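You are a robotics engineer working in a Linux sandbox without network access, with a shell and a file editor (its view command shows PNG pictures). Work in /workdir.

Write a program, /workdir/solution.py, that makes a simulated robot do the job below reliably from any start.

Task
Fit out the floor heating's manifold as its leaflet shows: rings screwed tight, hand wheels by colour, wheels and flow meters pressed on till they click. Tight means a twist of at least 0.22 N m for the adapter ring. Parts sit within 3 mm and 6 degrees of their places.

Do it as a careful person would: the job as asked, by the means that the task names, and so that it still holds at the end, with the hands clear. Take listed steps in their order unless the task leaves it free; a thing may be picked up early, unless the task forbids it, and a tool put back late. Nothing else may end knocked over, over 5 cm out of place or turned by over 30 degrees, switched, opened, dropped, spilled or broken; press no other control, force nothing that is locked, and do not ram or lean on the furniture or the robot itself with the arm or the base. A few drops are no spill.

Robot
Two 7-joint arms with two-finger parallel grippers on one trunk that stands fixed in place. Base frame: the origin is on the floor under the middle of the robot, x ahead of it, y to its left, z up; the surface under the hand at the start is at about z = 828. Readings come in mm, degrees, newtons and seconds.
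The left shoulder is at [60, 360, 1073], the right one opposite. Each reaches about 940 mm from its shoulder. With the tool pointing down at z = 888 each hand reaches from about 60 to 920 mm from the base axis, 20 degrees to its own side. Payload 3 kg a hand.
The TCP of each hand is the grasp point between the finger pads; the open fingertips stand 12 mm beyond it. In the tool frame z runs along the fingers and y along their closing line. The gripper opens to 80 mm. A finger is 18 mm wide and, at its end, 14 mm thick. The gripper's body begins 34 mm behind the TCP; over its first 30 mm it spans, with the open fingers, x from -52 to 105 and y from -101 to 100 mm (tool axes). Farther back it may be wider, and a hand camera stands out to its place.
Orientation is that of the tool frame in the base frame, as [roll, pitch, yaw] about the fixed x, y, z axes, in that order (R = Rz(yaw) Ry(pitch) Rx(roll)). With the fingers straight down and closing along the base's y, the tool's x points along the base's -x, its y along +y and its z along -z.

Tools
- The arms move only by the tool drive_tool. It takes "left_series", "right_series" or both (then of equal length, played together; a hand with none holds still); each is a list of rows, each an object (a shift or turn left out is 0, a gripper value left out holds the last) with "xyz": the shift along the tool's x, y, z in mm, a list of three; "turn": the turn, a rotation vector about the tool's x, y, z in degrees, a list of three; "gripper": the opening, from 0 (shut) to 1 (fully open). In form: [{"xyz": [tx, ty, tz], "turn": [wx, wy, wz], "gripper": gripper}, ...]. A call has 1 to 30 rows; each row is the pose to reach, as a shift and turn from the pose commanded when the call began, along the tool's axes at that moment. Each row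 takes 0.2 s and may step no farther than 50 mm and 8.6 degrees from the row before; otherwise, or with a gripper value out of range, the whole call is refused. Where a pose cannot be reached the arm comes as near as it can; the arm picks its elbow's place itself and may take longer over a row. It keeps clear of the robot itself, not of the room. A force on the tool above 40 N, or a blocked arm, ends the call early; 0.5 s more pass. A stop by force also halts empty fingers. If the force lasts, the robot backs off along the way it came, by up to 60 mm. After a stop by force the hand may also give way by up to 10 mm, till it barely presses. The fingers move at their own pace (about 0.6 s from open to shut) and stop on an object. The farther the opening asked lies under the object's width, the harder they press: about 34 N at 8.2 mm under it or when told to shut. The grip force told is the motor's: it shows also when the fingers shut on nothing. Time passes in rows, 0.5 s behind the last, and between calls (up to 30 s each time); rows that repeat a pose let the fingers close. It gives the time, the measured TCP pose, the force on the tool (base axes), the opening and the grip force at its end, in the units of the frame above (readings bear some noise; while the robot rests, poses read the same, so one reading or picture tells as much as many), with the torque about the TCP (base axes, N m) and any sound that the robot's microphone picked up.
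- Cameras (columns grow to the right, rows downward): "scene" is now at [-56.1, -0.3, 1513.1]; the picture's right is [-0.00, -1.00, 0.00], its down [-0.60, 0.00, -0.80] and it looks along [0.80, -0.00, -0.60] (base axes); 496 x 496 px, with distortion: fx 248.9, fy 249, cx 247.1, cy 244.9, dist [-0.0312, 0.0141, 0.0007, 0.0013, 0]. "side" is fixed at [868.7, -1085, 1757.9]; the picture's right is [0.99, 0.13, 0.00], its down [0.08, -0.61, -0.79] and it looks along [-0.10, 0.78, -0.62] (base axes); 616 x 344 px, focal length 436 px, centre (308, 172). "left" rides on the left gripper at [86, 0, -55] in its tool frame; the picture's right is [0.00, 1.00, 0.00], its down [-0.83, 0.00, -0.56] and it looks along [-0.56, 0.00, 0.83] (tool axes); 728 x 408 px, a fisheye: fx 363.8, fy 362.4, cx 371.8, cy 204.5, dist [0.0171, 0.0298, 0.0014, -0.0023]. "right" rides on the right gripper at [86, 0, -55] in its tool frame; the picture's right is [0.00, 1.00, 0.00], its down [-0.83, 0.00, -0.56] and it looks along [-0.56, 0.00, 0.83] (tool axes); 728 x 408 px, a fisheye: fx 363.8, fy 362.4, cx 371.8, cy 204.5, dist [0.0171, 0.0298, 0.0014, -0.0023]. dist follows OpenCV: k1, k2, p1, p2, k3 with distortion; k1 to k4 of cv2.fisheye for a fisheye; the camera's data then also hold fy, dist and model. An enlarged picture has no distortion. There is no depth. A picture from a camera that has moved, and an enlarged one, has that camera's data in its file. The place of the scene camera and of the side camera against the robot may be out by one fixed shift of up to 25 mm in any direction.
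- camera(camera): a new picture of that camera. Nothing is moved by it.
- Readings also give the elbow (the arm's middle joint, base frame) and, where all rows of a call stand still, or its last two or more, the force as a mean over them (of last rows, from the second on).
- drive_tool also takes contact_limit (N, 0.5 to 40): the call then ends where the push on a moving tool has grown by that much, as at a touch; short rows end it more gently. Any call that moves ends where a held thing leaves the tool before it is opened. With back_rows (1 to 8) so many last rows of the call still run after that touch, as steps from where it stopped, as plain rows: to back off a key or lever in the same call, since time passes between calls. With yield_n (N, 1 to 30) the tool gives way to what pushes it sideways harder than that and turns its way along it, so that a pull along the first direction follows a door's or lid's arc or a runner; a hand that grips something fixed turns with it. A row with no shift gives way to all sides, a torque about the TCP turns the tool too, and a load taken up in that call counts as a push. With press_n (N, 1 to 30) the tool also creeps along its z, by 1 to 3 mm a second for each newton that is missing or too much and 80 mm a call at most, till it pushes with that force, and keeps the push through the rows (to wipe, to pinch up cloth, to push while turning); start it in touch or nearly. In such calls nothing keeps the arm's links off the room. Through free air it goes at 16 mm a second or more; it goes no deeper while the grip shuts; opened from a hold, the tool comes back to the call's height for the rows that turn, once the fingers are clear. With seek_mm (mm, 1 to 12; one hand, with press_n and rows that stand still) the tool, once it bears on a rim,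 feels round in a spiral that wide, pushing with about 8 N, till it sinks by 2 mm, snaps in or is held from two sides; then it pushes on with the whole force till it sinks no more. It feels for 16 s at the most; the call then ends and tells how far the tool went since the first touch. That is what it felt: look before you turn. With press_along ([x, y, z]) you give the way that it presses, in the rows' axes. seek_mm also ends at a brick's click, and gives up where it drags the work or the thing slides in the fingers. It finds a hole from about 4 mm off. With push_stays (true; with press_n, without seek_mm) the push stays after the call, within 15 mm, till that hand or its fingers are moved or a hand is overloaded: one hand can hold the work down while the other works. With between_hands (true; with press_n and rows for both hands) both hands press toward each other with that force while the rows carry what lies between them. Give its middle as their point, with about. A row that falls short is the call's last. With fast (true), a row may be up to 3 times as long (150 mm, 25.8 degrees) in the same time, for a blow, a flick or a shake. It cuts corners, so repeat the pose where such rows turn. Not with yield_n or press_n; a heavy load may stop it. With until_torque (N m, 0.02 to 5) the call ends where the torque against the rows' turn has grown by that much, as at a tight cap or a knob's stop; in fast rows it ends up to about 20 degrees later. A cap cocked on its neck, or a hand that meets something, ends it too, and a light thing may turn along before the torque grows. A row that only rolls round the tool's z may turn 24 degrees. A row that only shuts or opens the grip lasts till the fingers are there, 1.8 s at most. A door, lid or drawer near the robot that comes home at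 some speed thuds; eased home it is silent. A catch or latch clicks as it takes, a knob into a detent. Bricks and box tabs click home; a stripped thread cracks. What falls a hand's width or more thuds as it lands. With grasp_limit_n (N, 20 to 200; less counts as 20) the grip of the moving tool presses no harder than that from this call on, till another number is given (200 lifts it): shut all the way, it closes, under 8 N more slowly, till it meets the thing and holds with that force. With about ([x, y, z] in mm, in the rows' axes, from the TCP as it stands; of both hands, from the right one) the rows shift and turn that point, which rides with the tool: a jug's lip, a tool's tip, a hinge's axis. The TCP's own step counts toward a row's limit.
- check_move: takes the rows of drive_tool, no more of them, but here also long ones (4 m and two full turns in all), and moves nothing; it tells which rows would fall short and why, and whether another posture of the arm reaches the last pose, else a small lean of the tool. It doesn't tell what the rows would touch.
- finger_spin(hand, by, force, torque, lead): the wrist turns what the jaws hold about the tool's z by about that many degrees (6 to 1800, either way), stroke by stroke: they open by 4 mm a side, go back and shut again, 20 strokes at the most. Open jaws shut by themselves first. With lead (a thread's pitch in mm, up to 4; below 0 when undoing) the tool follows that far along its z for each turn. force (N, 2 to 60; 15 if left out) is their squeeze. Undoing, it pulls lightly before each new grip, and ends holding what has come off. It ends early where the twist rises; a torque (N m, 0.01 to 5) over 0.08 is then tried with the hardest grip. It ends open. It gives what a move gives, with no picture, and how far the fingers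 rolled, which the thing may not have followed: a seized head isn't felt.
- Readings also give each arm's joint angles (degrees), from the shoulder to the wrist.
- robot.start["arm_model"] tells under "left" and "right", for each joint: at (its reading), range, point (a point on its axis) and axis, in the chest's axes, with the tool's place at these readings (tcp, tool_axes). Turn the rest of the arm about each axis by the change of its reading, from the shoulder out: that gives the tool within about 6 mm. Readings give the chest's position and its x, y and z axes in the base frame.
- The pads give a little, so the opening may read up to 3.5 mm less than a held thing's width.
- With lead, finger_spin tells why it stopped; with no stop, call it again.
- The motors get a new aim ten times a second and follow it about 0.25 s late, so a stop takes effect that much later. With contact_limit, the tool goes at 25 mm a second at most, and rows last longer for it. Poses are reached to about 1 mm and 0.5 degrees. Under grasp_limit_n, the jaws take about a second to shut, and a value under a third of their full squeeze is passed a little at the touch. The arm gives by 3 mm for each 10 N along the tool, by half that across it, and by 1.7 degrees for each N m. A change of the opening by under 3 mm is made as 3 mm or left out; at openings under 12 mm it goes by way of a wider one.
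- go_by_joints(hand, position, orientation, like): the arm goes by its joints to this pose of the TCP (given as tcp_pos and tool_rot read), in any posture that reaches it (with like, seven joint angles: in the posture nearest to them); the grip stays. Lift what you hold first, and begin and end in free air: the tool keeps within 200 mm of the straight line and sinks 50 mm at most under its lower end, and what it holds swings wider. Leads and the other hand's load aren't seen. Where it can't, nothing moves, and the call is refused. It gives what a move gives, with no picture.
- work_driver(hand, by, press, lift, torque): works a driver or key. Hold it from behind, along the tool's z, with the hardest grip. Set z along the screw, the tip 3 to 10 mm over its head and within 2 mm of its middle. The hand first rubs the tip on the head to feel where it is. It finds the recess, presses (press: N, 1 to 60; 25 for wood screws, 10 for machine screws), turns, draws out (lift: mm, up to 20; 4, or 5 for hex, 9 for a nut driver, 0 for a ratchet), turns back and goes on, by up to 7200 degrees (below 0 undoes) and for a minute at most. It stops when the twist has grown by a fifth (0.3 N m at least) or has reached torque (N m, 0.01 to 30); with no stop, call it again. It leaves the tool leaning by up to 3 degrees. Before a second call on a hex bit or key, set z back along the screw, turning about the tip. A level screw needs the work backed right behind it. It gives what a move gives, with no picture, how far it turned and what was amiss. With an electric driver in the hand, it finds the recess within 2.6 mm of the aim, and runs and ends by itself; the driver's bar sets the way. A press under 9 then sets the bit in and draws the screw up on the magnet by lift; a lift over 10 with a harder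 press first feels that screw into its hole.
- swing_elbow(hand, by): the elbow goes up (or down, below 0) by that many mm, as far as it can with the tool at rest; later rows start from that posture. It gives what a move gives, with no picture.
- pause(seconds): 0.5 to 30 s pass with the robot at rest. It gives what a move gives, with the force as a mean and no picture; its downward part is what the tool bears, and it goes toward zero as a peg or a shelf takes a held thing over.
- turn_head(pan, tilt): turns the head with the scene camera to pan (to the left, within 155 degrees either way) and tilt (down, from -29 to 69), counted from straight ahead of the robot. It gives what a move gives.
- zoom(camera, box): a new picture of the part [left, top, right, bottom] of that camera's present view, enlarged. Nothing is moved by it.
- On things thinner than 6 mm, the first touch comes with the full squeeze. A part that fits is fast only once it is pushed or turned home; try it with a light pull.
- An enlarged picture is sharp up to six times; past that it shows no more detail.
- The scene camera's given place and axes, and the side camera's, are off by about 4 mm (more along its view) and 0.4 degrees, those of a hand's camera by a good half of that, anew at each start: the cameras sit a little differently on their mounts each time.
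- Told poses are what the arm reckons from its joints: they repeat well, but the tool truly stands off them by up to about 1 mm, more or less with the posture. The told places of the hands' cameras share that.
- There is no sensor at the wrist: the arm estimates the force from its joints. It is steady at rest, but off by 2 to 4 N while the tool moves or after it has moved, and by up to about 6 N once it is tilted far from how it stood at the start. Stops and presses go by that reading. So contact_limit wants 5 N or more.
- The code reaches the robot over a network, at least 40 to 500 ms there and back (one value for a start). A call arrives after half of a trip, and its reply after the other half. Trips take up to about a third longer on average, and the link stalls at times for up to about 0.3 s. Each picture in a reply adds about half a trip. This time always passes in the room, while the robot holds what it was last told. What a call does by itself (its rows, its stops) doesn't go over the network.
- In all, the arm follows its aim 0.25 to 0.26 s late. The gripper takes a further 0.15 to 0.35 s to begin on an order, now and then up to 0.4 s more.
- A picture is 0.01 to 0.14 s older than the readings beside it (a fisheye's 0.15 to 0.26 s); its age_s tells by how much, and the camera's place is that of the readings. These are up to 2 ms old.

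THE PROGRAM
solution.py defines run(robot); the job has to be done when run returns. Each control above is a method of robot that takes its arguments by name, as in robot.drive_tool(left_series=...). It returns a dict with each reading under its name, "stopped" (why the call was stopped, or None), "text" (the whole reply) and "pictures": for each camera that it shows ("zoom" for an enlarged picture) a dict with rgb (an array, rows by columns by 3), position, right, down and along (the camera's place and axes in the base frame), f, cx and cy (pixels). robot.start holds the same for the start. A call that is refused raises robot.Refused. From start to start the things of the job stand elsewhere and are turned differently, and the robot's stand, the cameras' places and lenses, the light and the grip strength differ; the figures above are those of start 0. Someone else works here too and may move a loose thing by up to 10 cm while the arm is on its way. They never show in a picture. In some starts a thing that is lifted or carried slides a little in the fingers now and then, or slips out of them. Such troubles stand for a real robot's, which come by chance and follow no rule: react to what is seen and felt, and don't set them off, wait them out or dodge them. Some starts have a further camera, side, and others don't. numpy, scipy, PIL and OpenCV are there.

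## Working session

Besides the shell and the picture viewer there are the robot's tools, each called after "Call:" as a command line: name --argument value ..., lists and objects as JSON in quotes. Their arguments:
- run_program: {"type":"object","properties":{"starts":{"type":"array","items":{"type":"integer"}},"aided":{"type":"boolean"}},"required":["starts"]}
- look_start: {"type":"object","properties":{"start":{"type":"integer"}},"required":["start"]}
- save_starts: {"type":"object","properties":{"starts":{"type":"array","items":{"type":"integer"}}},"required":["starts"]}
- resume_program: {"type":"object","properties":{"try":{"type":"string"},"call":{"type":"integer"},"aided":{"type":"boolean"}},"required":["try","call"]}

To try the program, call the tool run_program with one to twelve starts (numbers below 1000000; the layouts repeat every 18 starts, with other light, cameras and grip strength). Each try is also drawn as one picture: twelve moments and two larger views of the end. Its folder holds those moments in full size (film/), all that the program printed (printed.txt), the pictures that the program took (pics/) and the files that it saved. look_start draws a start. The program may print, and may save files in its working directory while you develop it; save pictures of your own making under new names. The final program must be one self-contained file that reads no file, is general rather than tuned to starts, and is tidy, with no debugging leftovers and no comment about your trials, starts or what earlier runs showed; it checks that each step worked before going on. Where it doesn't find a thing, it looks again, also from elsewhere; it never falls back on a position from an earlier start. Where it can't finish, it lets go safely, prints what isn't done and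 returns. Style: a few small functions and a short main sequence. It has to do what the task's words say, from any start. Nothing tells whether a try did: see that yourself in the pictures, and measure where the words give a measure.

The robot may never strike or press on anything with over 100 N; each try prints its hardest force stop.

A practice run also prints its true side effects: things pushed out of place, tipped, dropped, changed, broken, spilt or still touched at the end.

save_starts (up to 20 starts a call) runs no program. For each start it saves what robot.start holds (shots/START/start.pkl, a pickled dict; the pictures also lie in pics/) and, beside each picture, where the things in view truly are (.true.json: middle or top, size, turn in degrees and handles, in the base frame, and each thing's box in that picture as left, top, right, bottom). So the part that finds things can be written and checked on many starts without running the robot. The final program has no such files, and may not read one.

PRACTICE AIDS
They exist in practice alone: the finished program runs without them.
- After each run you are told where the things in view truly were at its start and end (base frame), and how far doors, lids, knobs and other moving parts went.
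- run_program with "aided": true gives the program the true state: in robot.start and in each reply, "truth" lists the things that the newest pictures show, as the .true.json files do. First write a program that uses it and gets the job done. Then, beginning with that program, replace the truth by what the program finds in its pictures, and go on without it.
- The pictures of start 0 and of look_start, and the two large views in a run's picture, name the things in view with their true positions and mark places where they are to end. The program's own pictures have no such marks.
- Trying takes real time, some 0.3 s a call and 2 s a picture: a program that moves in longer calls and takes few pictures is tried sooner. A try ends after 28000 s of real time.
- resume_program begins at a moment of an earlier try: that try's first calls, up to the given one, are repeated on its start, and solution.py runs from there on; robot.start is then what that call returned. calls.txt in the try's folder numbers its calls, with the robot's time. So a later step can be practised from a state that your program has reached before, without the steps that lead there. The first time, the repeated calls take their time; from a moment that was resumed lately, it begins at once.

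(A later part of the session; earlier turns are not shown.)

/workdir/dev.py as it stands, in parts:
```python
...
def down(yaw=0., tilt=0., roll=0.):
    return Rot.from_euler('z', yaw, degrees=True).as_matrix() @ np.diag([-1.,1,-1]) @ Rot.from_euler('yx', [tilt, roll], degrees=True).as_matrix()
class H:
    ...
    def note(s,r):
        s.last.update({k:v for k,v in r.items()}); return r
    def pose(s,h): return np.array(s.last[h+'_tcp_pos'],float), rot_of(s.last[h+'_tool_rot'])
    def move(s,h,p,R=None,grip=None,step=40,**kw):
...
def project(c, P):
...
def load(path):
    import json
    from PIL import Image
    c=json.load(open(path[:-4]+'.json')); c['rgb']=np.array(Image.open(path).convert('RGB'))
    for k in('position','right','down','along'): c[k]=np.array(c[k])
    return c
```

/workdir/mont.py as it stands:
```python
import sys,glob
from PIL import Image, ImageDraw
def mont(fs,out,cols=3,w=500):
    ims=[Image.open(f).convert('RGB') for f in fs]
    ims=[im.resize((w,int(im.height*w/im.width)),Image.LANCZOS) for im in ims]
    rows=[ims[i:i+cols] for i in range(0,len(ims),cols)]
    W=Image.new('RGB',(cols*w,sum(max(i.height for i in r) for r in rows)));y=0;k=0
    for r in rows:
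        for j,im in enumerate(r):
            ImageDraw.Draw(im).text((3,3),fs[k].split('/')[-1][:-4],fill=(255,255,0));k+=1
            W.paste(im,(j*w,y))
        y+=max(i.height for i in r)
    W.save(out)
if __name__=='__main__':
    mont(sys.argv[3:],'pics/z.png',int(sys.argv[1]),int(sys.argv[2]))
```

View /workdir/pics/z.png

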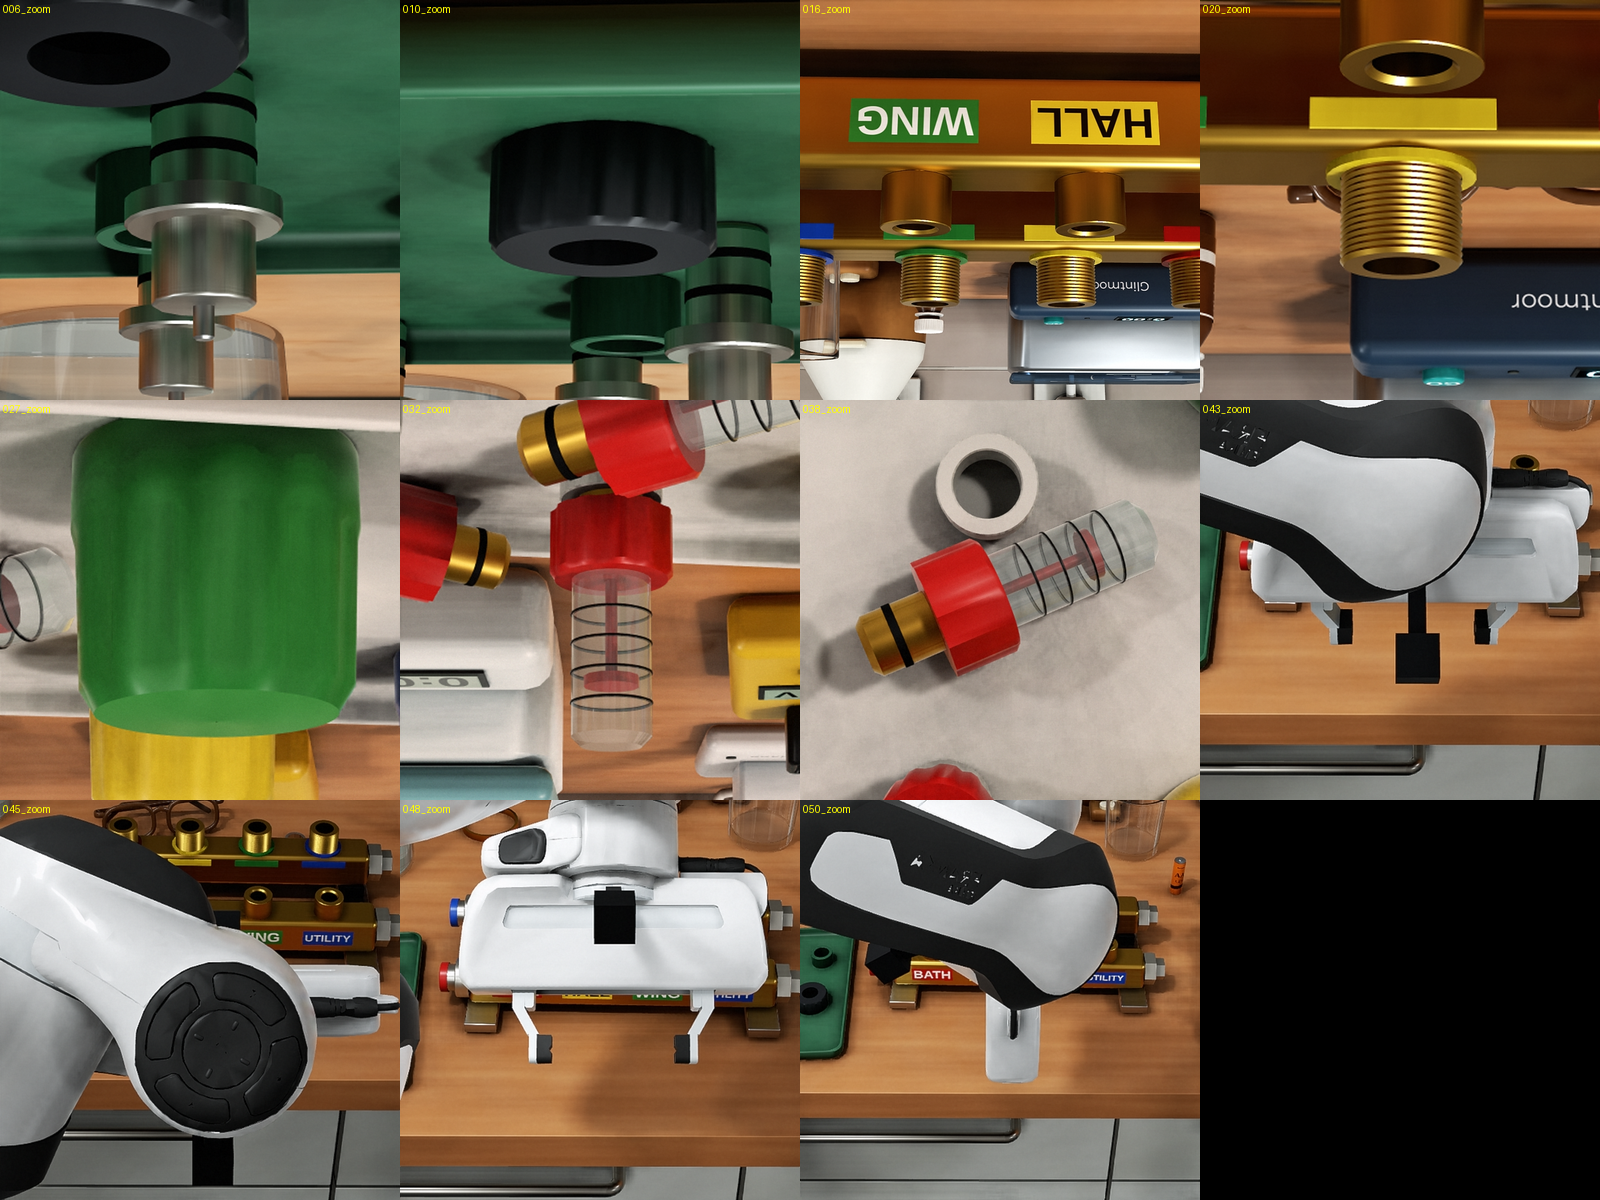

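```bash
cd /workdir; cat > plane.py <<'E'
from dev import *
import cv2
def plane(c,o,ex,ey,half,s=8,grid=5):
    n=int(2*half*s); g=(np.arange(n)+.5)/s-half
    P=np.array(o,float)+g[None,:,None]*np.array(ex,float)-g[:,None,None]*np.array(ey,float)
    uv=project(c,P).astype(np.float32)
    im=cv2.remap(c['rgb'],uv[...,0],uv[...,1],cv2.INTER_LINEAR)
    if grid:
      for k in range(-int(half//grid),int(half//grid)+1):
        q=int((k*grid+half)*s); ov=im.copy()
        cv2.line(ov,(q,0),(q,n),(0,255,255),1); cv2.line(ov,(0,q),(n,q),(0,255,255),1)
        a=.6 if k==0 else .25
        im=cv2.addWeighted(ov,a,im,1-a,0)
        if k%2==0:
            cv2.putText(im,str(k*grid),(q+1,10),0,.35,(255,255,255)); cv2.putText(im,str(-k*grid),(1,q-1),0,.35,(255,255,255))
    return im
E
python3 -c "
from plane import *
from PIL import Image
d='runs/004_start0/pics/'
Y=[0,-1,0];Z=[0,0,1]
a=plane(load(d+'006_zoom.png'),[662,281,852],Y,Z,30)
b=plane(load(d+'010_zoom.png'),[610,332,840],Y,Z,30)
c=plane(load(d+'027_zoom.png'),[604,-333,852],Y,Z,30)
e=plane(load(d+'020_zoom.png'),[747,17,895],Y,Z,30)
f=plane(load(d+'032_zoom.png'),[707,-403,863],Y,Z,40,6)
g=plane(load(d+'038_zoom.png'),[659,-389,844],Y,[1,0,0],40,6)
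Image.fromarray(np.vstack([np.hstack([a,b,c]),np.hstack([e,f,g])])).save('pics/z.png')
"
```

```text
(no output)
```

View /workdir/pics/z.png

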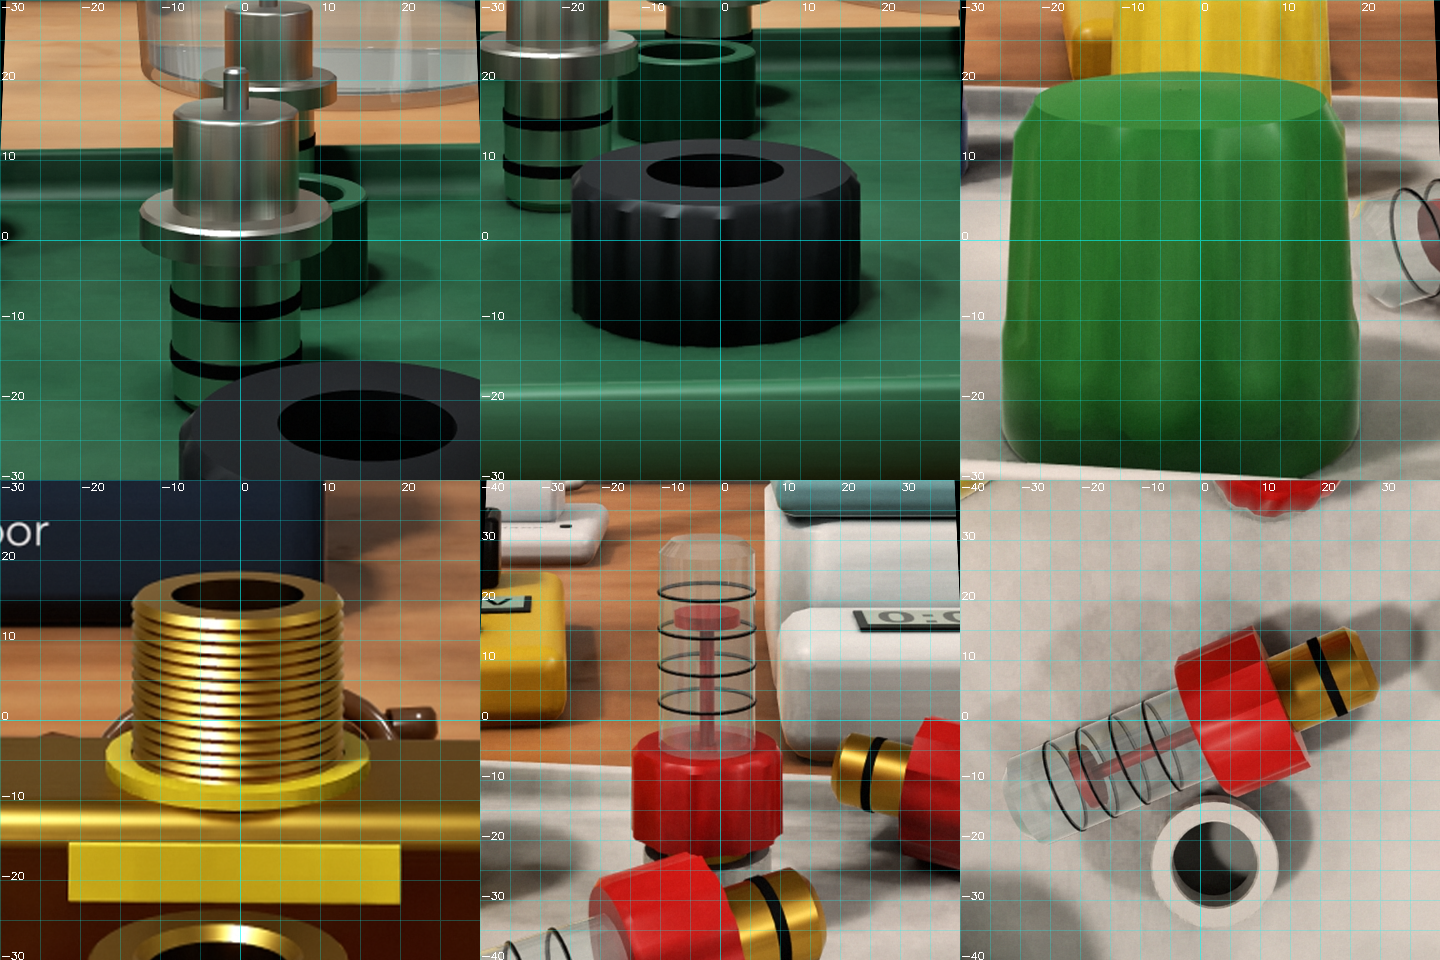

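```bash
cd /workdir; python3 -c "
from plane import *
from PIL import Image
d='runs/003_start0/pics/'
a=np.radians(-1); X=[np.cos(a),np.sin(a),0]; Y=[np.sin(a),-np.cos(a),0]
c=load(d+'002_left.png'); e=load(d+'005_left.png')
Image.fromarray(np.vstack([np.hstack([plane(k,[711,-13,z],Y,X,170,2.2,10)[150:-150] for k in (c,e)]) for z in (908,876,832)])).save('pics/z.png')
"
python3 - <<'E'
import json,glob,numpy as np
for i in range(18):
    seen={}
    for f in glob.glob(f'/workdir/shots/{i}/pics/*.true.json'):
        for t in json.load(open(f))['things']: seen[(t['name'],tuple(t['centre']))]=t
    m=[t for t in seen.values() if 'manifold' in t['name']][0]
    a=np.radians(m['yaw']+90); X=np.array([np.cos(a),np.sin(a)]);Y=np.array([-X[1],X[0]])
    L=np.array([60,360]);R=np.array([60,-360])
    b=[np.array(m['centre'][:2])+37*X+k*Y for k in (90,30,-30,-90)]
    f=[np.array(m['centre'][:2])-35*X+k*Y for k in (90,30,-30,-90)]
    D=lambda ps,S:[int(np.linalg.norm(np.array(p[:2])-S)) for p in ps]
    g=lambda n:[t['centre'] for t in seen.values() if n in t['name']]
    print(i,'backL',D(b,L),'backR',D(b,R),'frontR',D(f,R),'ins',max(D(g('insert'),L)),'ring',max(D(g('ring'),L)),'wh',max(D(g('wheel'),R)),'fm',max(D(g('meter'),R)))
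E
```

```text
0 backL [745, 769, 797, 828] backR [816, 784, 756, 732] frontR [756, 722, 692, 666] ins 691 ring 599 wh 677 fm 674
1 backL [725, 746, 771, 799] backR [827, 793, 762, 734] frontR [771, 734, 700, 670] ins 752 ring 631 wh 701 fm 682
2 backL [839, 864, 892, 923] backR [846, 820, 797, 779] frontR [783, 755, 730, 710] ins 818 ring 713 wh 759 fm 788
3 backL [747, 770, 797, 827] backR [815, 782, 754, 729] frontR [756, 721, 690, 663] ins 696 ring 559 wh 638 fm 688
4 backL [701, 720, 743, 770] backR [856, 821, 788, 759] frontR [801, 763, 728, 696] ins 692 ring 612 wh 692 fm 689
5 backL [687, 707, 731, 760] backR [854, 819, 787, 759] frontR [798, 760, 726, 695] ins 687 ring 588 wh 699 fm 661
6 backL [695, 716, 741, 769] backR [863, 829, 799, 771] frontR [806, 769, 736, 707] ins 719 ring 614 wh 741 fm 724
7 backL [643, 681, 721, 764] backR [721, 696, 675, 660] frontR [658, 630, 607, 590] ins 635 ring 542 wh 594 fm 591
8 backL [806, 821, 840, 863] backR [945, 912, 882, 855] frontR [887, 852, 819, 790] ins 799 ring 665 wh 770 fm 770
9 backL [784, 814, 847, 883] backR [800, 775, 755, 738] frontR [736, 709, 687, 669] ins 758 ring 656 wh 703 fm 739
10 backL [774, 801, 831, 864] backR [792, 764, 739, 718] frontR [731, 700, 673, 650] ins 742 ring 621 wh 724 fm 740
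11 backL [721, 749, 781, 816] backR [752, 722, 695, 673] frontR [693, 660, 630, 606] ins 716 ring 595 wh 667 fm 665
12 backL [818, 839, 863, 891] backR [885, 855, 828, 805] frontR [825, 792, 763, 738] ins 786 ring 677 wh 756 fm 786
13 backL [648, 662, 682, 706] backR [850, 810, 772, 736] frontR [800, 757, 716, 678] ins 707 ring 619 wh 687 fm 655
14 backL [855, 880, 908, 938] backR [874, 849, 827, 809] frontR [811, 783, 759, 740] ins 829 ring 721 wh 753 fm 779
15 backL [753, 785, 821, 859] backR [761, 737, 717, 701] frontR [697, 670, 648, 631] ins 747 ring 656 wh 672 fm 729
16 backL [804, 812, 826, 843] backR [937, 898, 862, 828] frontR [884, 843, 804, 768] ins 794 ring 674 wh 768 fm 756
17 backL [681, 709, 741, 776] backR [846, 818, 794, 774] frontR [784, 754, 728, 706] ins 688 ring 577 wh 689 fm 683
```

View /workdir/pics/z.png

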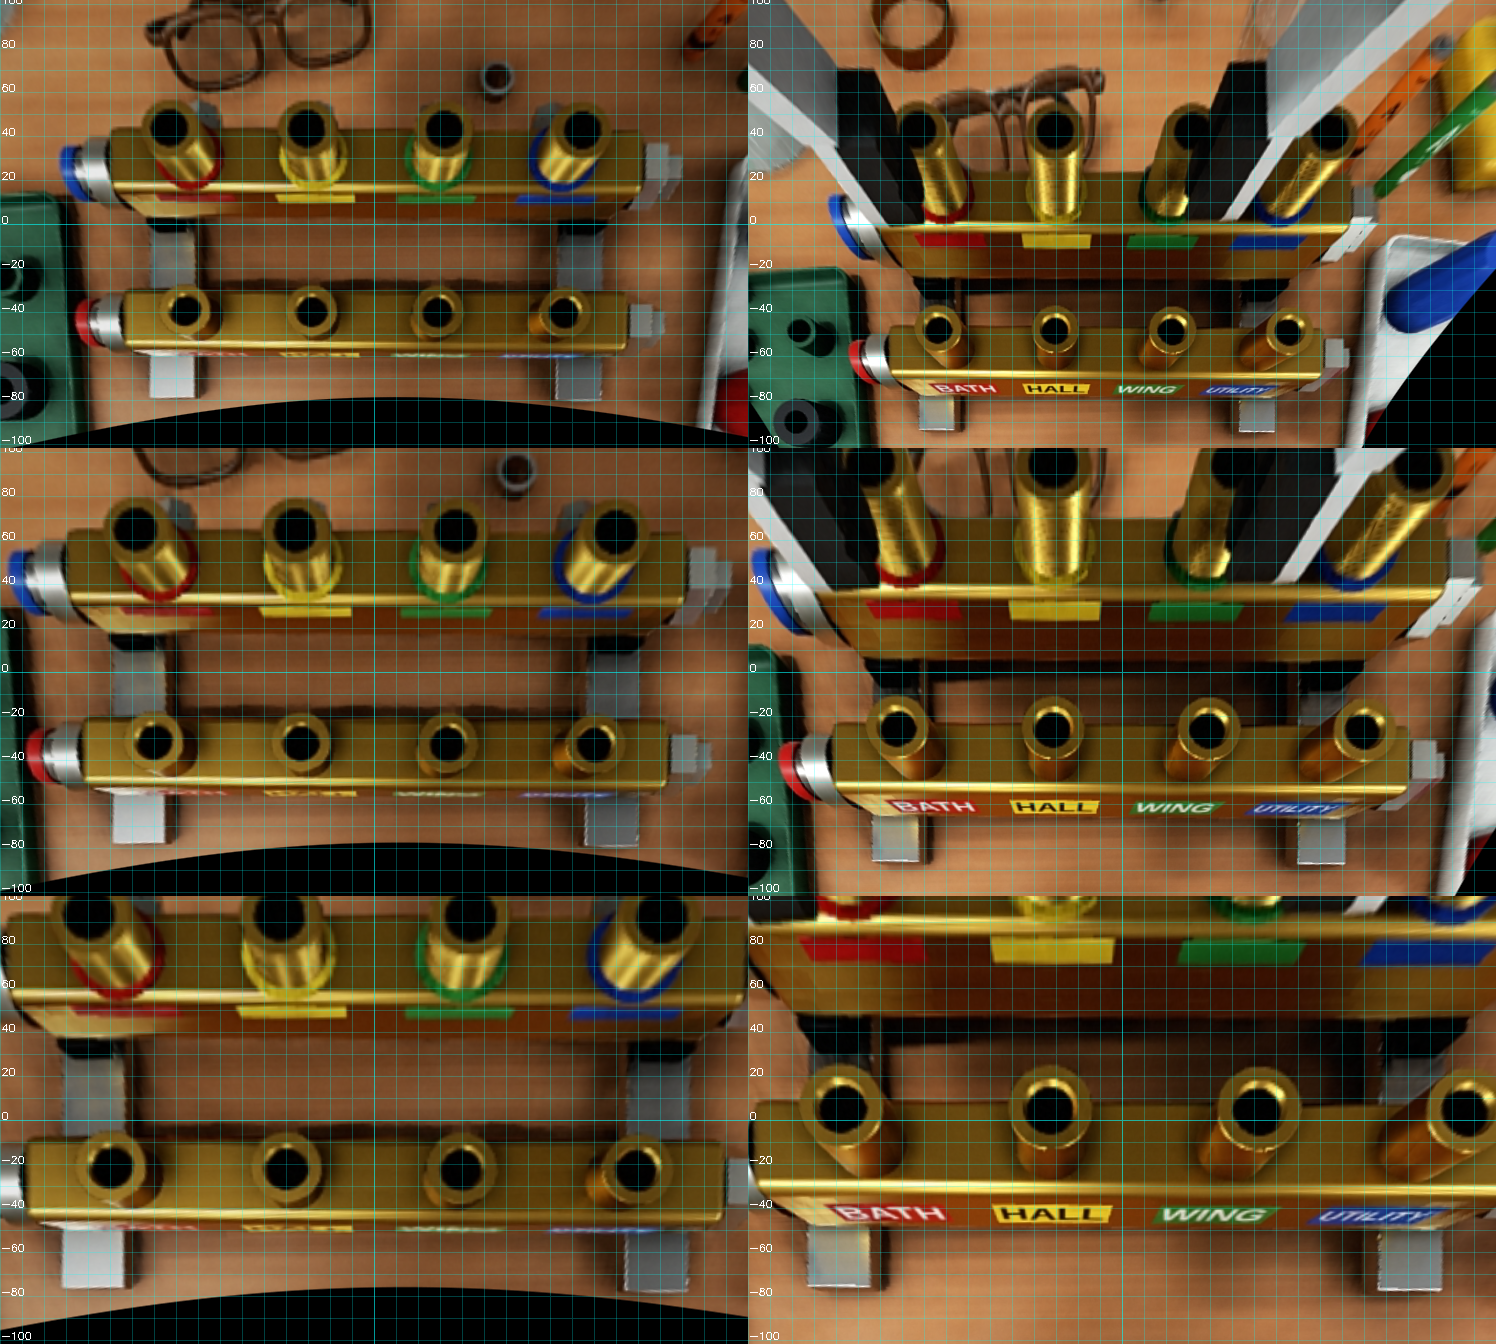

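```bash
cd /workdir; cat >> dev.py <<'E'

def show(tag,r,h):
    extra=[l for l in r['text'].split('\n') if not l.startswith(('left_','right_','chest','head pan','clock','left joints','right joints'))]
    print(f"{tag}: t={r.get('clock')} p={r[h+'_tcp_pos']} r={r[h+'_tool_rot']} F={r[h+'_force']} M={r[h+'_moment']} w={r[h+'_width']} g={r[h+'_grip_force']} stop={r['stopped']}",extra or '')
    return r
def exact(h,hand,p,R=None,grip=None,n=3):
    r=h.move(hand,p,R,grip)
    for k in range(n):
        if np.linalg.norm(h.pose(hand)[0]-p)<.25: break
        r=h.move(hand,p,R)
    return r
def grip(h,hand,w,**kw):
    return h.note(h.robot.drive_tool(**{hand+'_series':[dict(gripper=w/80)]*2},**kw))
def still(h,hand,n=2,**kw):
    return h.note(h.robot.drive_tool(**{hand+'_series':[dict(xyz=[0,0,0])]*n},**kw))
def snap(h,hand,P,half):
    c=h.robot.camera(camera=hand)['pictures'][hand]
    u,v=project(c,P); s=half/np.linalg.norm(np.array(P)-c['position'])*c['f']
    s=min(s,203); v=min(max(v,s),407-s)
    return h.robot.zoom(camera=hand,box=[u-s,v-s,u+s,v+s])['pictures']['zoom']
def tru(r,name): return [(t['centre'],t['yaw'],t['tilt']) for t in r.get('truth',[]) if name in t['name']]
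E
cat > solution.py <<'E'
import sys; sys.path.insert(0,'/workdir')
from dev import *
def run(robot):
    h=H(robot); L='left'; R=down(0)
    S=np.array([698+42.5,78+31.,908])
    show('a',h.move(L,[673,406,930],R,grip=.45),L)
    for k in range(3): show('b',h.move(L,[673,406,869],R),L)
    snap(h,L,[673,406,860],40)
    show('grip',grip(h,L,0),L)
    snap(h,L,[673,406,860],40)
    show('up',h.move(L,[673,406,970],R),L)
    show('over',exact(h,L,S+[0,0,45],R),L)
    snap(h,L,S+[0,0,20],40)
    show('down',h.move(L,S+[0,0,15],R,step=3,contact_limit=6),L)
    snap(h,L,S+[0,0,20],40)
    show('seek',still(h,L,press_n=10,seek_mm=4),L)
    snap(h,L,S+[0,0,20],40)
    show('open',grip(h,L,40),L)
    r=h.move(L,S+[0,0,80],R)
    print(tru(robot.camera(camera=L),'insert'))
    # ring
    h.move(L,[618,357,990],R,grip=.7)
    show('b',exact(h,L,[618,357,847],R),L)
    show('grip',grip(h,L,0),L)
    snap(h,L,[618,357,840],40)
    h.move(L,[618,357,970],R)
    show('over',exact(h,L,S+[0,0,45],R),L)
    snap(h,L,S+[0,0,20],40)
    show('down',h.move(L,S+[0,0,0],R,step=3,contact_limit=6),L)
    snap(h,L,S+[0,0,10],40)
    print(tru(robot.camera(camera=L),'ring'))
    for k in range(3):
        r=show('spin',h.note(robot.finger_spin(hand=L,by=360,force=20,torque=0.3,lead=1.5)),L)
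        print(tru(robot.camera(camera=L),'ring'))
    snap(h,L,S+[0,0,10],40)
E
```

```text
(no output)
```

Call:
run_program --starts '[4]' --aided true

```text
start 4: the program ran to its end; ended at 50 s after 52 calls; force stops 0; side effects: mf insert1 is still touched; picture: runs/005_start4/film.png
truly, at the start (base frame, mm): heating manifold middle [698.0, 78.0, 868.0], turned -90.0 degrees; valve insert middle [738.0, 453.0, 852.0], turned 51.0 degrees; valve insert middle [673.0, 406.0, 852.0], turned -31.0 degrees; valve insert middle [751.0, 317.0, 852.0], turned 59.0 degrees; valve insert middle [712.0, 294.0, 852.0], turned -90.0 degrees; adapter ring middle [661.0, 480.0, 840.0], turned -62.0 degrees; red hand wheel middle [615.0, -146.0, 852.0], turned -90.0 degrees; flow meter middle [747.0, -302.0, 844.0], turned -11.0 degrees; adapter ring middle [618.0, 421.0, 840.0], turned -90.0 degrees; yellow hand wheel middle [718.0, -220.0, 852.0], turned -90.0 degrees; flow meter middle [716.0, -349.0, 844.0], turned 65.0 degrees; adapter ring middle [619.0, 357.0, 840.0], turned -90.0 degrees; green hand wheel middle [614.0, -219.0, 852.0], turned -90.0 degrees; flow meter middle [586.0, -278.0, 844.0], turned 116.0 degrees; adapter ring middle [656.0, 295.0, 840.0], turned -179.0 degrees; blue hand wheel middle [719.0, -147.0, 852.0], turned -90.0 degrees
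truly, at the end (base frame, mm): heating manifold middle [698.0, 78.0, 868.0], turned -90.0 degrees; valve insert middle [738.0, 453.0, 852.0], turned 51.0 degrees; valve insert middle [740.0, 109.0, 908.0], turned -32.0 degrees; valve insert middle [751.0, 317.0, 852.0], turned 59.0 degrees; valve insert middle [712.0, 294.0, 852.0], turned -90.0 degrees; adapter ring middle [661.0, 480.0, 840.0], turned -62.0 degrees; red hand wheel middle [615.0, -146.0, 852.0], turned -90.0 degrees; flow meter middle [747.0, -302.0, 844.0], turned -11.0 degrees; adapter ring middle [618.0, 421.0, 840.0], turned -90.0 degrees; yellow hand wheel middle [718.0, -220.0, 852.0], turned -90.0 degrees; flow meter middle [716.0, -349.0, 844.0], turned 65.0 degrees; adapter ring middle [679.0, 355.0, 840.0], turned -83.0 degrees; green hand wheel middle [614.0, -219.0, 852.0], turned -90.0 degrees; flow meter middle [586.0, -278.0, 844.0], turned 116.0 degrees; adapter ring middle [656.0, 295.0, 840.0], turned -179.0 degrees; blue hand wheel middle [719.0, -147.0, 852.0], turned -90.0 degrees
ed in row 2 (left hand): it sank and bears again, or is held from two sides; the commanded pose is now the measured one']
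open: t=22.9 p=[737.8, 109.1, 925.5] r=[-179.9, 0.8, -179.2] F=[1.5, -0.9, 1.9] M=[0.3, 0.09, -0.09] w=40.1 g=0.1 stop=None 
[([738.0, 453.0, 852.0], 51.0, 0), ([739.0, 109.0, 908.0], -32.0, 0), ([751.0, 317.0, 852.0], 59.0, 0), ([712.0, 294.0, 852.0], -90.0, 0)]
b: t=31.2 p=[617.7, 357.2, 846.9] r=[179.8, 0.1, -180.0] F=[-0.1, 0.0, 0.9] M=[-0.04, -0.04, 0.07] w=56.0 g=0.1 stop=None 
grip: t=32.8 p=[617.7, 357.2, 846.9] r=[179.8, 0.1, -180.0] F=[-0.1, 0.1, 1.0] M=[-0.04, -0.04, 0.08] w=0.0 g=24.8 stop=None 
over: t=41.1 p=[740.3, 109.7, 953.3] r=[179.8, 0.0, -179.9] F=[-0.6, -0.2, 0.9] M=[0.08, -0.08, -0.03] w=0.0 g=25.3 stop=None 
down: t=43.3 p=[740.5, 109.3, 941.2] r=[179.8, 0.0, -179.9] F=[0.5, -0.6, 2.9] M=[0.09, -0.23, -0.05] w=0.0 g=25.0 stop=stopped in row 7 (left hand): the force on the tool changed by as much as was asked; the commanded pose now lies on the row's line, as far along as the tool got ["stopped in row 7 (left hand): the force on the tool changed by as much as was asked; the commanded pose now lies on the row's line, as far along as the tool got"]
[([661.0, 480.0, 840.0], -62.0, 0), ([618.0, 421.0, 840.0], -90.0, 0), ([679.0, 355.0, 840.0], -83.0, 0), ([656.0, 295.0, 840.0], -179.0, 0)]
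spin: t=45.7 p=[740.6, 109.3, 941.2] r=[179.8, 0.0, -179.9] F=[0.2, -0.5, 2.3] M=[0.1, -0.23, -0.06] w=0.0 g=25.0 stop=the jaws are shut, and hold nothing ['fingers rolled: 0.0', 'strokes: 0', 'stopped: the jaws are shut, and hold nothing']
[([661.0, 480.0, 840.0], -62.0, 0), ([618.0, 421.0, 840.0], -90.0, 0), ([679.0, 355.0, 840.0], -83.0, 0), ([656.0, 295.0, 840.0], -179.0, 0)]
spin: t=47.9 p=[740.6, 109.3, 941.2] r=[179.8, 0.0, -179.9] F=[0.2, -0.5, 2.4] M=[0.1, -0.24, -0.06] w=0.0 g=25.0 stop=the jaws are shut, and hold nothing ['fingers rolled: 0.0', 'strokes: 0', 'stopped: the jaws are shut, and hold nothing']
[([661.0, 480.0, 840.0], -62.0, 0), ([618.0, 421.0, 840.0], -90.0, 0), ([679.0, 355.0, 840.0], -83.0, 0), ([656.0, 295.0, 840.0], -179.0, 0)]
spin: t=50.1 p=[740.6, 109.3, 941.2] r=[179.8, 0.0, -179.9] F=[0.3, -0.6, 2.6] M=[0.11, -0.23, -0.06] w=0.0 g=25.0 stop=the jaws are shut, and hold nothing ['fingers rolled: 0.0', 'strokes: 0', 'stopped: the jaws are shut, and hold nothing']
[([661.0, 480.0, 840.0], -62.0, 0), ([618.0, 421.0, 840.0], -90.0, 0), ([679.0, 355.0, 840.0], -83.0, 0), ([656.0, 295.0, 840.0], -179.0, 0)]
```

```bash
cd /workdir; head -12 runs/005_start4/printed.txt | cut -c1-420; python3 mont.py 3 500 runs/005_start4/pics/*zoom.png
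```

```text
a: t=2.2 p=[673.3, 406.7, 930.4] r=[-180.0, 0.1, 179.8] F=[-1.8, -0.9, 1.4] M=[0.31, -0.23, 0.18] w=35.5 g=0.2 stop=None 
b: t=3.2 p=[671.9, 405.8, 868.8] r=[180.0, -0.3, -179.7] F=[-1.7, -1.4, 1.2] M=[0.2, -0.19, -0.06] w=35.5 g=0.1 stop=None 
b: t=4.0 p=[673.1, 405.8, 868.6] r=[179.9, 0.2, 179.8] F=[-2.0, -1.0, 0.0] M=[0.1, -0.15, 0.02] w=35.5 g=0.2 stop=None 
b: t=4.7 p=[673.2, 405.7, 868.6] r=[179.9, 0.2, 179.8] F=[-2.0, -1.2, -0.1] M=[0.12, -0.14, 0.02] w=35.5 g=0.1 stop=None 
grip: t=6.3 p=[673.1, 405.8, 870.0] r=[179.9, 0.2, -179.7] F=[-2.1, 0.0, 0.5] M=[0.0, -0.25, 0.06] w=14.1 g=31.7 stop=None 
up: t=7.7 p=[673.7, 406.5, 969.4] r=[180.0, -0.3, 179.8] F=[-1.0, 0.7, -0.7] M=[-0.05, -0.25, -0.01] w=14.1 g=32.1 stop=None 
over: t=12.3 p=[740.2, 108.6, 953.8] r=[-179.9, 0.0, -180.0] F=[-1.3, 1.7, 0.2] M=[-0.16, -0.11, -0.16] w=14.1 g=31.8 stop=None 
down: t=14.2 p=[740.3, 108.7, 943.1] r=[-179.9, 0.0, -180.0] F=[-0.9, -0.4, 1.2] M=[0.0, -0.07, 0.08] w=14.1 g=32.6 stop=stopped in row 6 (left hand): the force on the tool changed by as much as was asked; the commanded pose now lies on the row's line, as far along as the tool got ["stopped in row 6 (left hand): the force on the tool changed by as much as was asked; the commanded pose now lies on the row's line, as f
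seek: t=21.5 p=[737.8, 109.1, 925.5] r=[-179.9, 0.8, -179.2] F=[1.5, -0.3, 1.9] M=[0.29, 0.11, -0.07] w=14.1 g=32.3 stop=stopped in row 2 (left hand): it sank and bears again, or is held from two sides; the commanded pose is now the measured one ['the left tool went since the first touch: [-2.3, 0.2, 0.1]', 'stopped in row 2 (left hand): it sank and bears again, or is held from two sides; the commanded pose is now th
open: t=22.9 p=[737.8, 109.1, 925.5] r=[-179.9, 0.8, -179.2] F=[1.5, -0.9, 1.9] M=[0.3, 0.09, -0.09] w=40.1 g=0.1 stop=None 
[([738.0, 453.0, 852.0], 51.0, 0), ([739.0, 109.0, 908.0], -32.0, 0), ([751.0, 317.0, 852.0], 59.0, 0), ([712.0, 294.0, 852.0], -90.0, 0)]
b: t=31.2 p=[617.7, 357.2, 846.9] r=[179.8, 0.1, -180.0] F=[-0.1, 0.0, 0.9] M=[-0.04, -0.04, 0.07] w=56.0 g=0.1 stop=None 
```

View /workdir/pics/z.png

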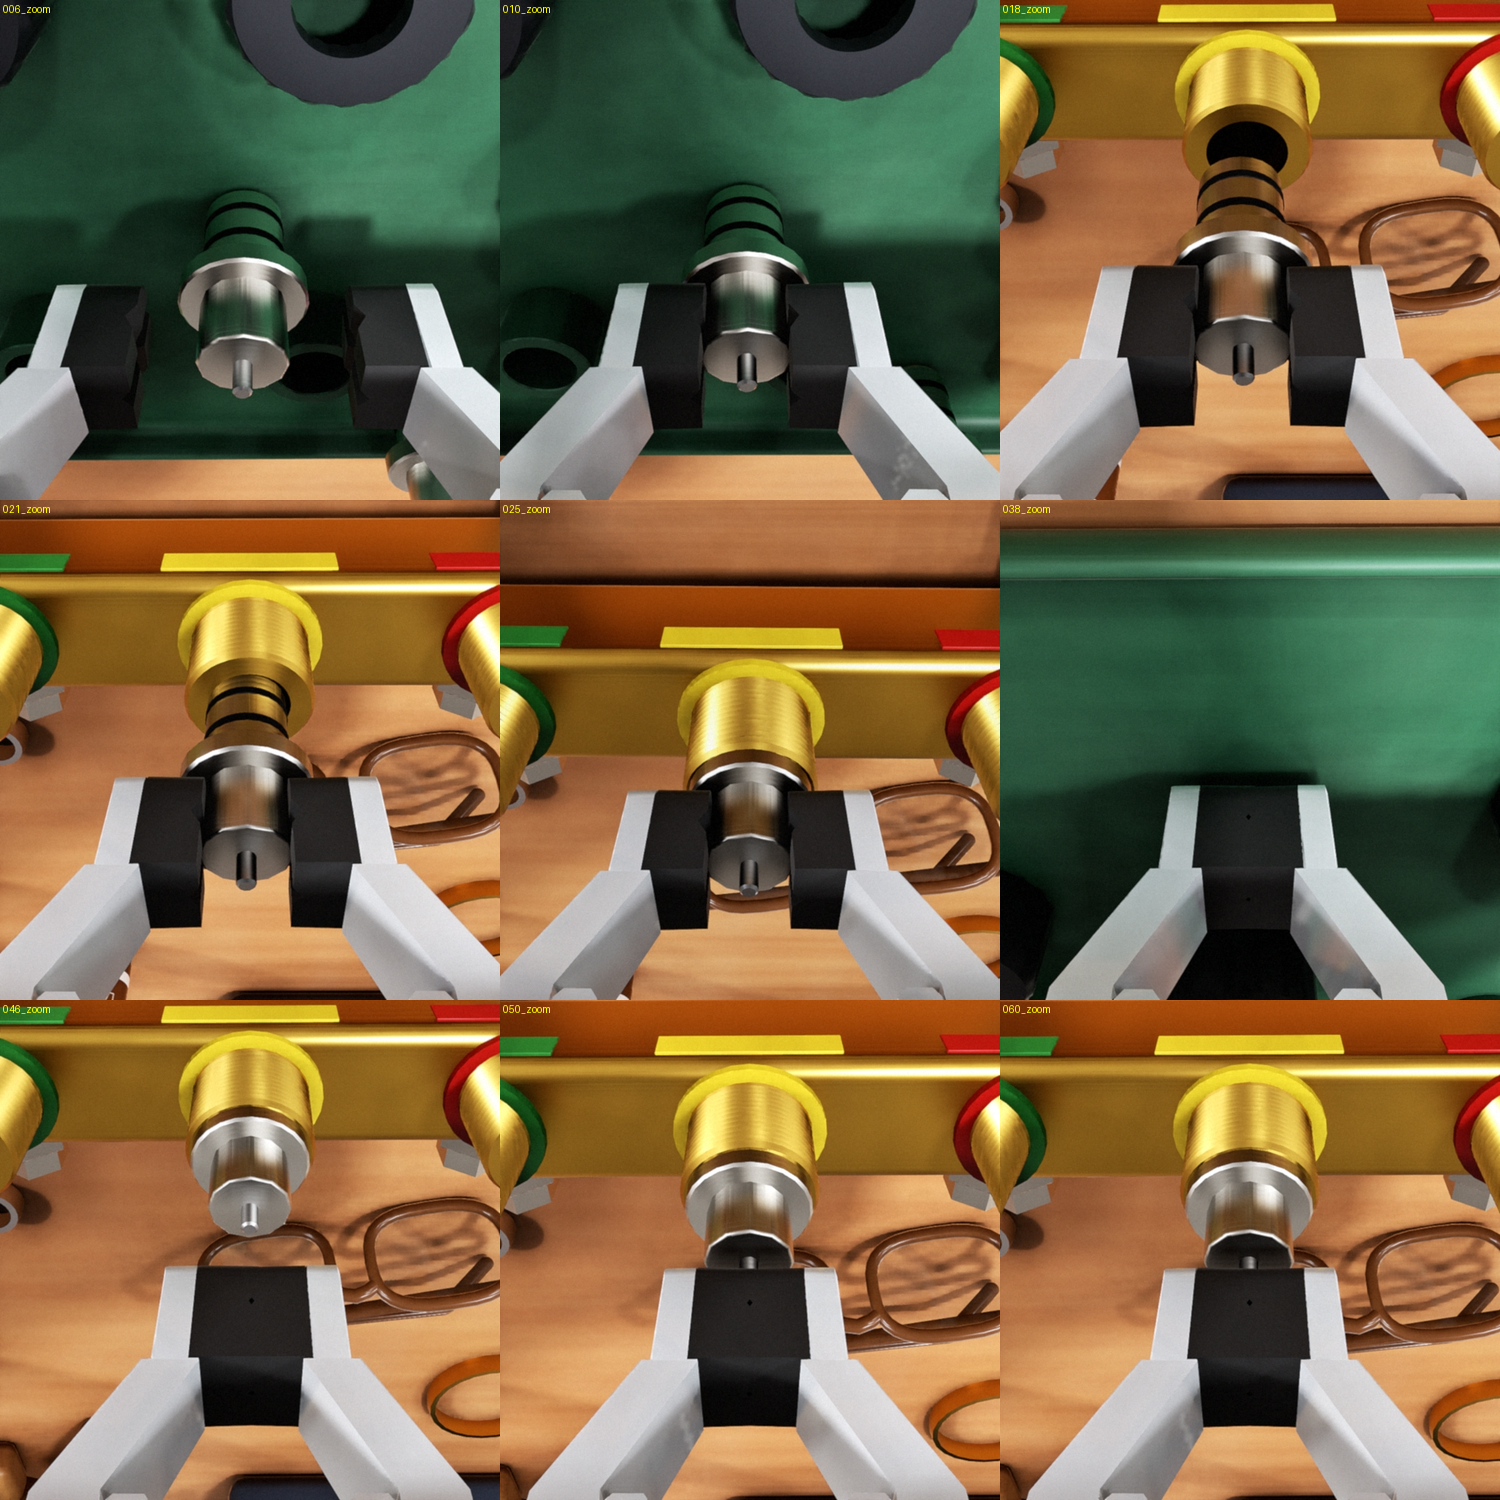

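```bash
cd /workdir; sed -n 20,32p runs/005_start4/calls.txt | cut -c1-150
python3 - <<'E'
s=open('/workdir/dev.py').read()
s=s.replace("'left joints','right joints'))]","'left joints','right joints','stopped in'))]").replace("stop={r['stopped']}","stop={(r['stopped'] or '-').split(';')[0][-70:]}")
open('/workdir/dev.py','w').write(s)
E
cat > solution.py <<'E'
import sys; sys.path.insert(0,'/workdir')
from dev import *
def run(robot):
    h=H(robot); L='left'; R=down(0)
    still(h,L)
    S=np.array([739.3,109.,908])
    h.move(L,[618,421,990],R,grip=.7)
    h.move(L,[618,421,900],R,grip=.7)
    print(tru(robot.camera(camera=L),'ring'))
    show('b',exact(h,L,[618,421,847],R),L)
    show('grip',grip(h,L,0),L)
    snap(h,L,[618,421,840],40)
    h.move(L,[618,421,970],R)
    show('over',exact(h,L,S+[0,0,45],R),L)
    snap(h,L,S+[0,0,20],40)
    show('down',h.move(L,S+[0,0,0],R,step=3,contact_limit=6),L)
    snap(h,L,S+[0,0,10],40)
    print(tru(robot.camera(camera=L),'ring'))
    for k in range(4):
        r=show('spin',h.note(robot.finger_spin(hand=L,by=360,force=20,torque=0.3,lead=1.5)),L)
        print([x for x in tru(robot.camera(camera=L),'ring') if x[0][2]>850])
    snap(h,L,S+[0,0,10],40)
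    h.move(L,S+[0,0,70],R)
    snap(h,L,S+[0,0,10],40)
E
```

```text
20 21.5 s drive_tool
21 21.6 s camera
22 21.7 s zoom
23 22.9 s drive_tool
24 23.9 s drive_tool
25 24.0 s camera
26 26.8 s drive_tool
27 28.1 s drive_tool
28 29.7 s drive_tool
29 30.4 s drive_tool
30 31.2 s drive_tool
31 32.8 s drive_tool
32 32.9 s camera
```

Call:
resume_program --try "runs/005_start4" --call 25 --aided true

```text
start 4: the program ran to its end; ended at 52 s after 35 calls; force stops 0; side effects: none; picture: runs/006_start4/film.png
truly, at the start (base frame, mm): heating manifold middle [698.0, 78.0, 868.0], turned -90.0 degrees; valve insert middle [738.0, 453.0, 852.0], turned 51.0 degrees; valve insert middle [673.0, 406.0, 852.0], turned -31.0 degrees; valve insert middle [751.0, 317.0, 852.0], turned 59.0 degrees; valve insert middle [712.0, 294.0, 852.0], turned -90.0 degrees; adapter ring middle [661.0, 480.0, 840.0], turned -62.0 degrees; red hand wheel middle [615.0, -146.0, 852.0], turned -90.0 degrees; flow meter middle [747.0, -302.0, 844.0], turned -11.0 degrees; adapter ring middle [618.0, 421.0, 840.0], turned -90.0 degrees; yellow hand wheel middle [718.0, -220.0, 852.0], turned -90.0 degrees; flow meter middle [716.0, -349.0, 844.0], turned 65.0 degrees; adapter ring middle [619.0, 357.0, 840.0], turned -90.0 degrees; green hand wheel middle [614.0, -219.0, 852.0], turned -90.0 degrees; flow meter middle [586.0, -278.0, 844.0], turned 116.0 degrees; adapter ring middle [656.0, 295.0, 840.0], turned -179.0 degrees; blue hand wheel middle [719.0, -147.0, 852.0], turned -90.0 degrees
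truly, at the end (base frame, mm): heating manifold middle [698.0, 78.0, 868.0], turned -90.0 degrees; valve insert middle [738.0, 453.0, 852.0], turned 51.0 degrees; valve insert middle [740.0, 109.0, 908.0], turned -32.0 degrees; valve insert middle [751.0, 317.0, 852.0], turned 59.0 degrees; valve insert middle [712.0, 294.0, 852.0], turned -90.0 degrees; adapter ring middle [661.0, 480.0, 840.0], turned -62.0 degrees; red hand wheel middle [615.0, -146.0, 852.0], turned -90.0 degrees; flow meter middle [747.0, -302.0, 844.0], turned -11.0 degrees; adapter ring middle [678.0, 411.0, 840.0], turned -99.0 degrees; yellow hand wheel middle [718.0, -220.0, 852.0], turned -90.0 degrees; flow meter middle [716.0, -349.0, 844.0], turned 65.0 degrees; adapter ring middle [619.0, 357.0, 840.0], turned -90.0 degrees; green hand wheel middle [614.0, -219.0, 852.0], turned -90.0 degrees; flow meter middle [586.0, -278.0, 844.0], turned 116.0 degrees; adapter ring middle [656.0, 295.0, 840.0], turned -179.0 degrees; blue hand wheel middle [719.0, -147.0, 852.0], turned -90.0 degrees
[([661.0, 480.0, 840.0], -62.0, 0), ([633.0, 420.0, 840.0], -90.0, 0), ([619.0, 357.0, 840.0], -90.0, 0), ([656.0, 295.0, 840.0], -179.0, 0)]
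b: t=32.0 p=[618.2, 421.2, 846.9] r=[180.0, -0.2, 179.9] F=[0.7, -0.3, 0.9] M=[0.14, 0.07, -0.1] w=56.0 g=0.0 stop=- 
grip: t=33.5 p=[618.3, 421.2, 847.0] r=[180.0, -0.2, 179.9] F=[0.6, -0.3, 0.8] M=[0.15, 0.06, -0.1] w=0.0 g=25.1 stop=- 
over: t=39.9 p=[739.1, 109.2, 953.3] r=[-180.0, 0.0, 179.9] F=[-0.6, 1.2, 0.9] M=[0.01, 0.05, -0.1] w=0.0 g=25.3 stop=- 
down: t=41.9 p=[739.6, 109.0, 941.3] r=[-180.0, 0.0, 179.9] F=[-0.4, -0.3, 4.7] M=[0.1, -0.3, -0.02] w=0.0 g=24.7 stop=w 6 (left hand): the force on the tool changed by as much as was asked 
[([661.0, 480.0, 840.0], -62.0, 0), ([678.0, 411.0, 840.0], -99.0, 0), ([619.0, 357.0, 840.0], -90.0, 0), ([656.0, 295.0, 840.0], -179.0, 0)]
spin: t=44.3 p=[739.5, 109.0, 941.3] r=[-180.0, 0.0, 179.9] F=[-0.7, -0.1, 4.2] M=[0.1, -0.3, -0.03] w=0.0 g=25.7 stop=the jaws are shut, and hold nothing ['fingers rolled: 0.0', 'strokes: 0', 'stopped: the jaws are shut, and hold nothing']
[]
spin: t=46.5 p=[739.5, 109.0, 941.3] r=[-180.0, 0.0, 179.9] F=[-0.7, -0.1, 4.2] M=[0.11, -0.3, -0.03] w=0.0 g=25.3 stop=the jaws are shut, and hold nothing ['fingers rolled: 0.0', 'strokes: 0', 'stopped: the jaws are shut, and hold nothing']
[]
spin: t=48.7 p=[739.5, 109.0, 941.3] r=[-180.0, 0.0, 179.9] F=[-0.6, 0.0, 4.2] M=[0.09, -0.3, -0.03] w=0.0 g=24.8 stop=the jaws are shut, and hold nothing ['fingers rolled: 0.0', 'strokes: 0', 'stopped: the jaws are shut, and hold nothing']
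[]
spin: t=50.9 p=[739.5, 109.0, 941.3] r=[-180.0, 0.0, 179.9] F=[-0.7, 0.0, 4.2] M=[0.09, -0.3, -0.02] w=0.0 g=25.4 stop=the jaws are shut, and hold nothing ['fingers rolled: 0.0', 'strokes: 0', 'stopped: the jaws are shut, and hold nothing']
[]
```

```bash
cd /workdir; cat >> dev.py <<'E'
def near(h,hand,name,p):
    c=[t for t in h.robot.camera(camera=hand)['truth'] if name in t['name']]
    return min(c,key=lambda t:np.linalg.norm(np.array(t['centre'])-p))
def pick(h,hand,name,p,dz,R,w,**kw):
    p=np.array(p,float)
    for k in range(4):
        h.move(hand,p+[0,0,dz+60],R,grip=w/80)
        q=np.array(near(h,hand,name,p)['centre'])
        if np.linalg.norm(q-p)>1.5: p=q; continue
        exact(h,hand,p+[0,0,dz],R)
        q=np.array(near(h,hand,name,p)['centre'])
        if np.linalg.norm(q-p)>1.5: h.move(hand,p+[0,0,dz+60],R); p=q; continue
        show('grip',grip(h,hand,0,**kw),hand); return p
E
cat > solution.py <<'E'
import sys; sys.path.insert(0,'/workdir')
from dev import *
def run(robot):
    h=H(robot); L='left'; R=down(0)
    still(h,L)
    S=np.array([739.3,109.,908])
    h.move(L,[618,421,990],R,grip=.7)
    p=pick(h,L,'ring',[618,421,840],7,R,52)
    snap(h,L,p,40)
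    h.move(L,p+[0,0,130],R)
    show('over',exact(h,L,S+[0,0,45],R),L)
    snap(h,L,S+[0,0,20],40)
    show('down',h.move(L,S+[0,0,0],R,step=3,contact_limit=6),L)
    snap(h,L,S+[0,0,10],40)
    print(tru(robot.camera(camera=L),'ring'))
    for k in range(5):
        r=show('spin',h.note(robot.finger_spin(hand=L,by=360,force=20,torque=0.3,lead=1.5)),L)
        print([x for x in tru(robot.camera(camera=L),'ring') if x[0][2]>850])
    snap(h,L,S+[0,0,10],40)
    h.move(L,S+[0,0,70],R)
    snap(h,L,S+[0,0,10],40)
E
```

```text
(no output)
```

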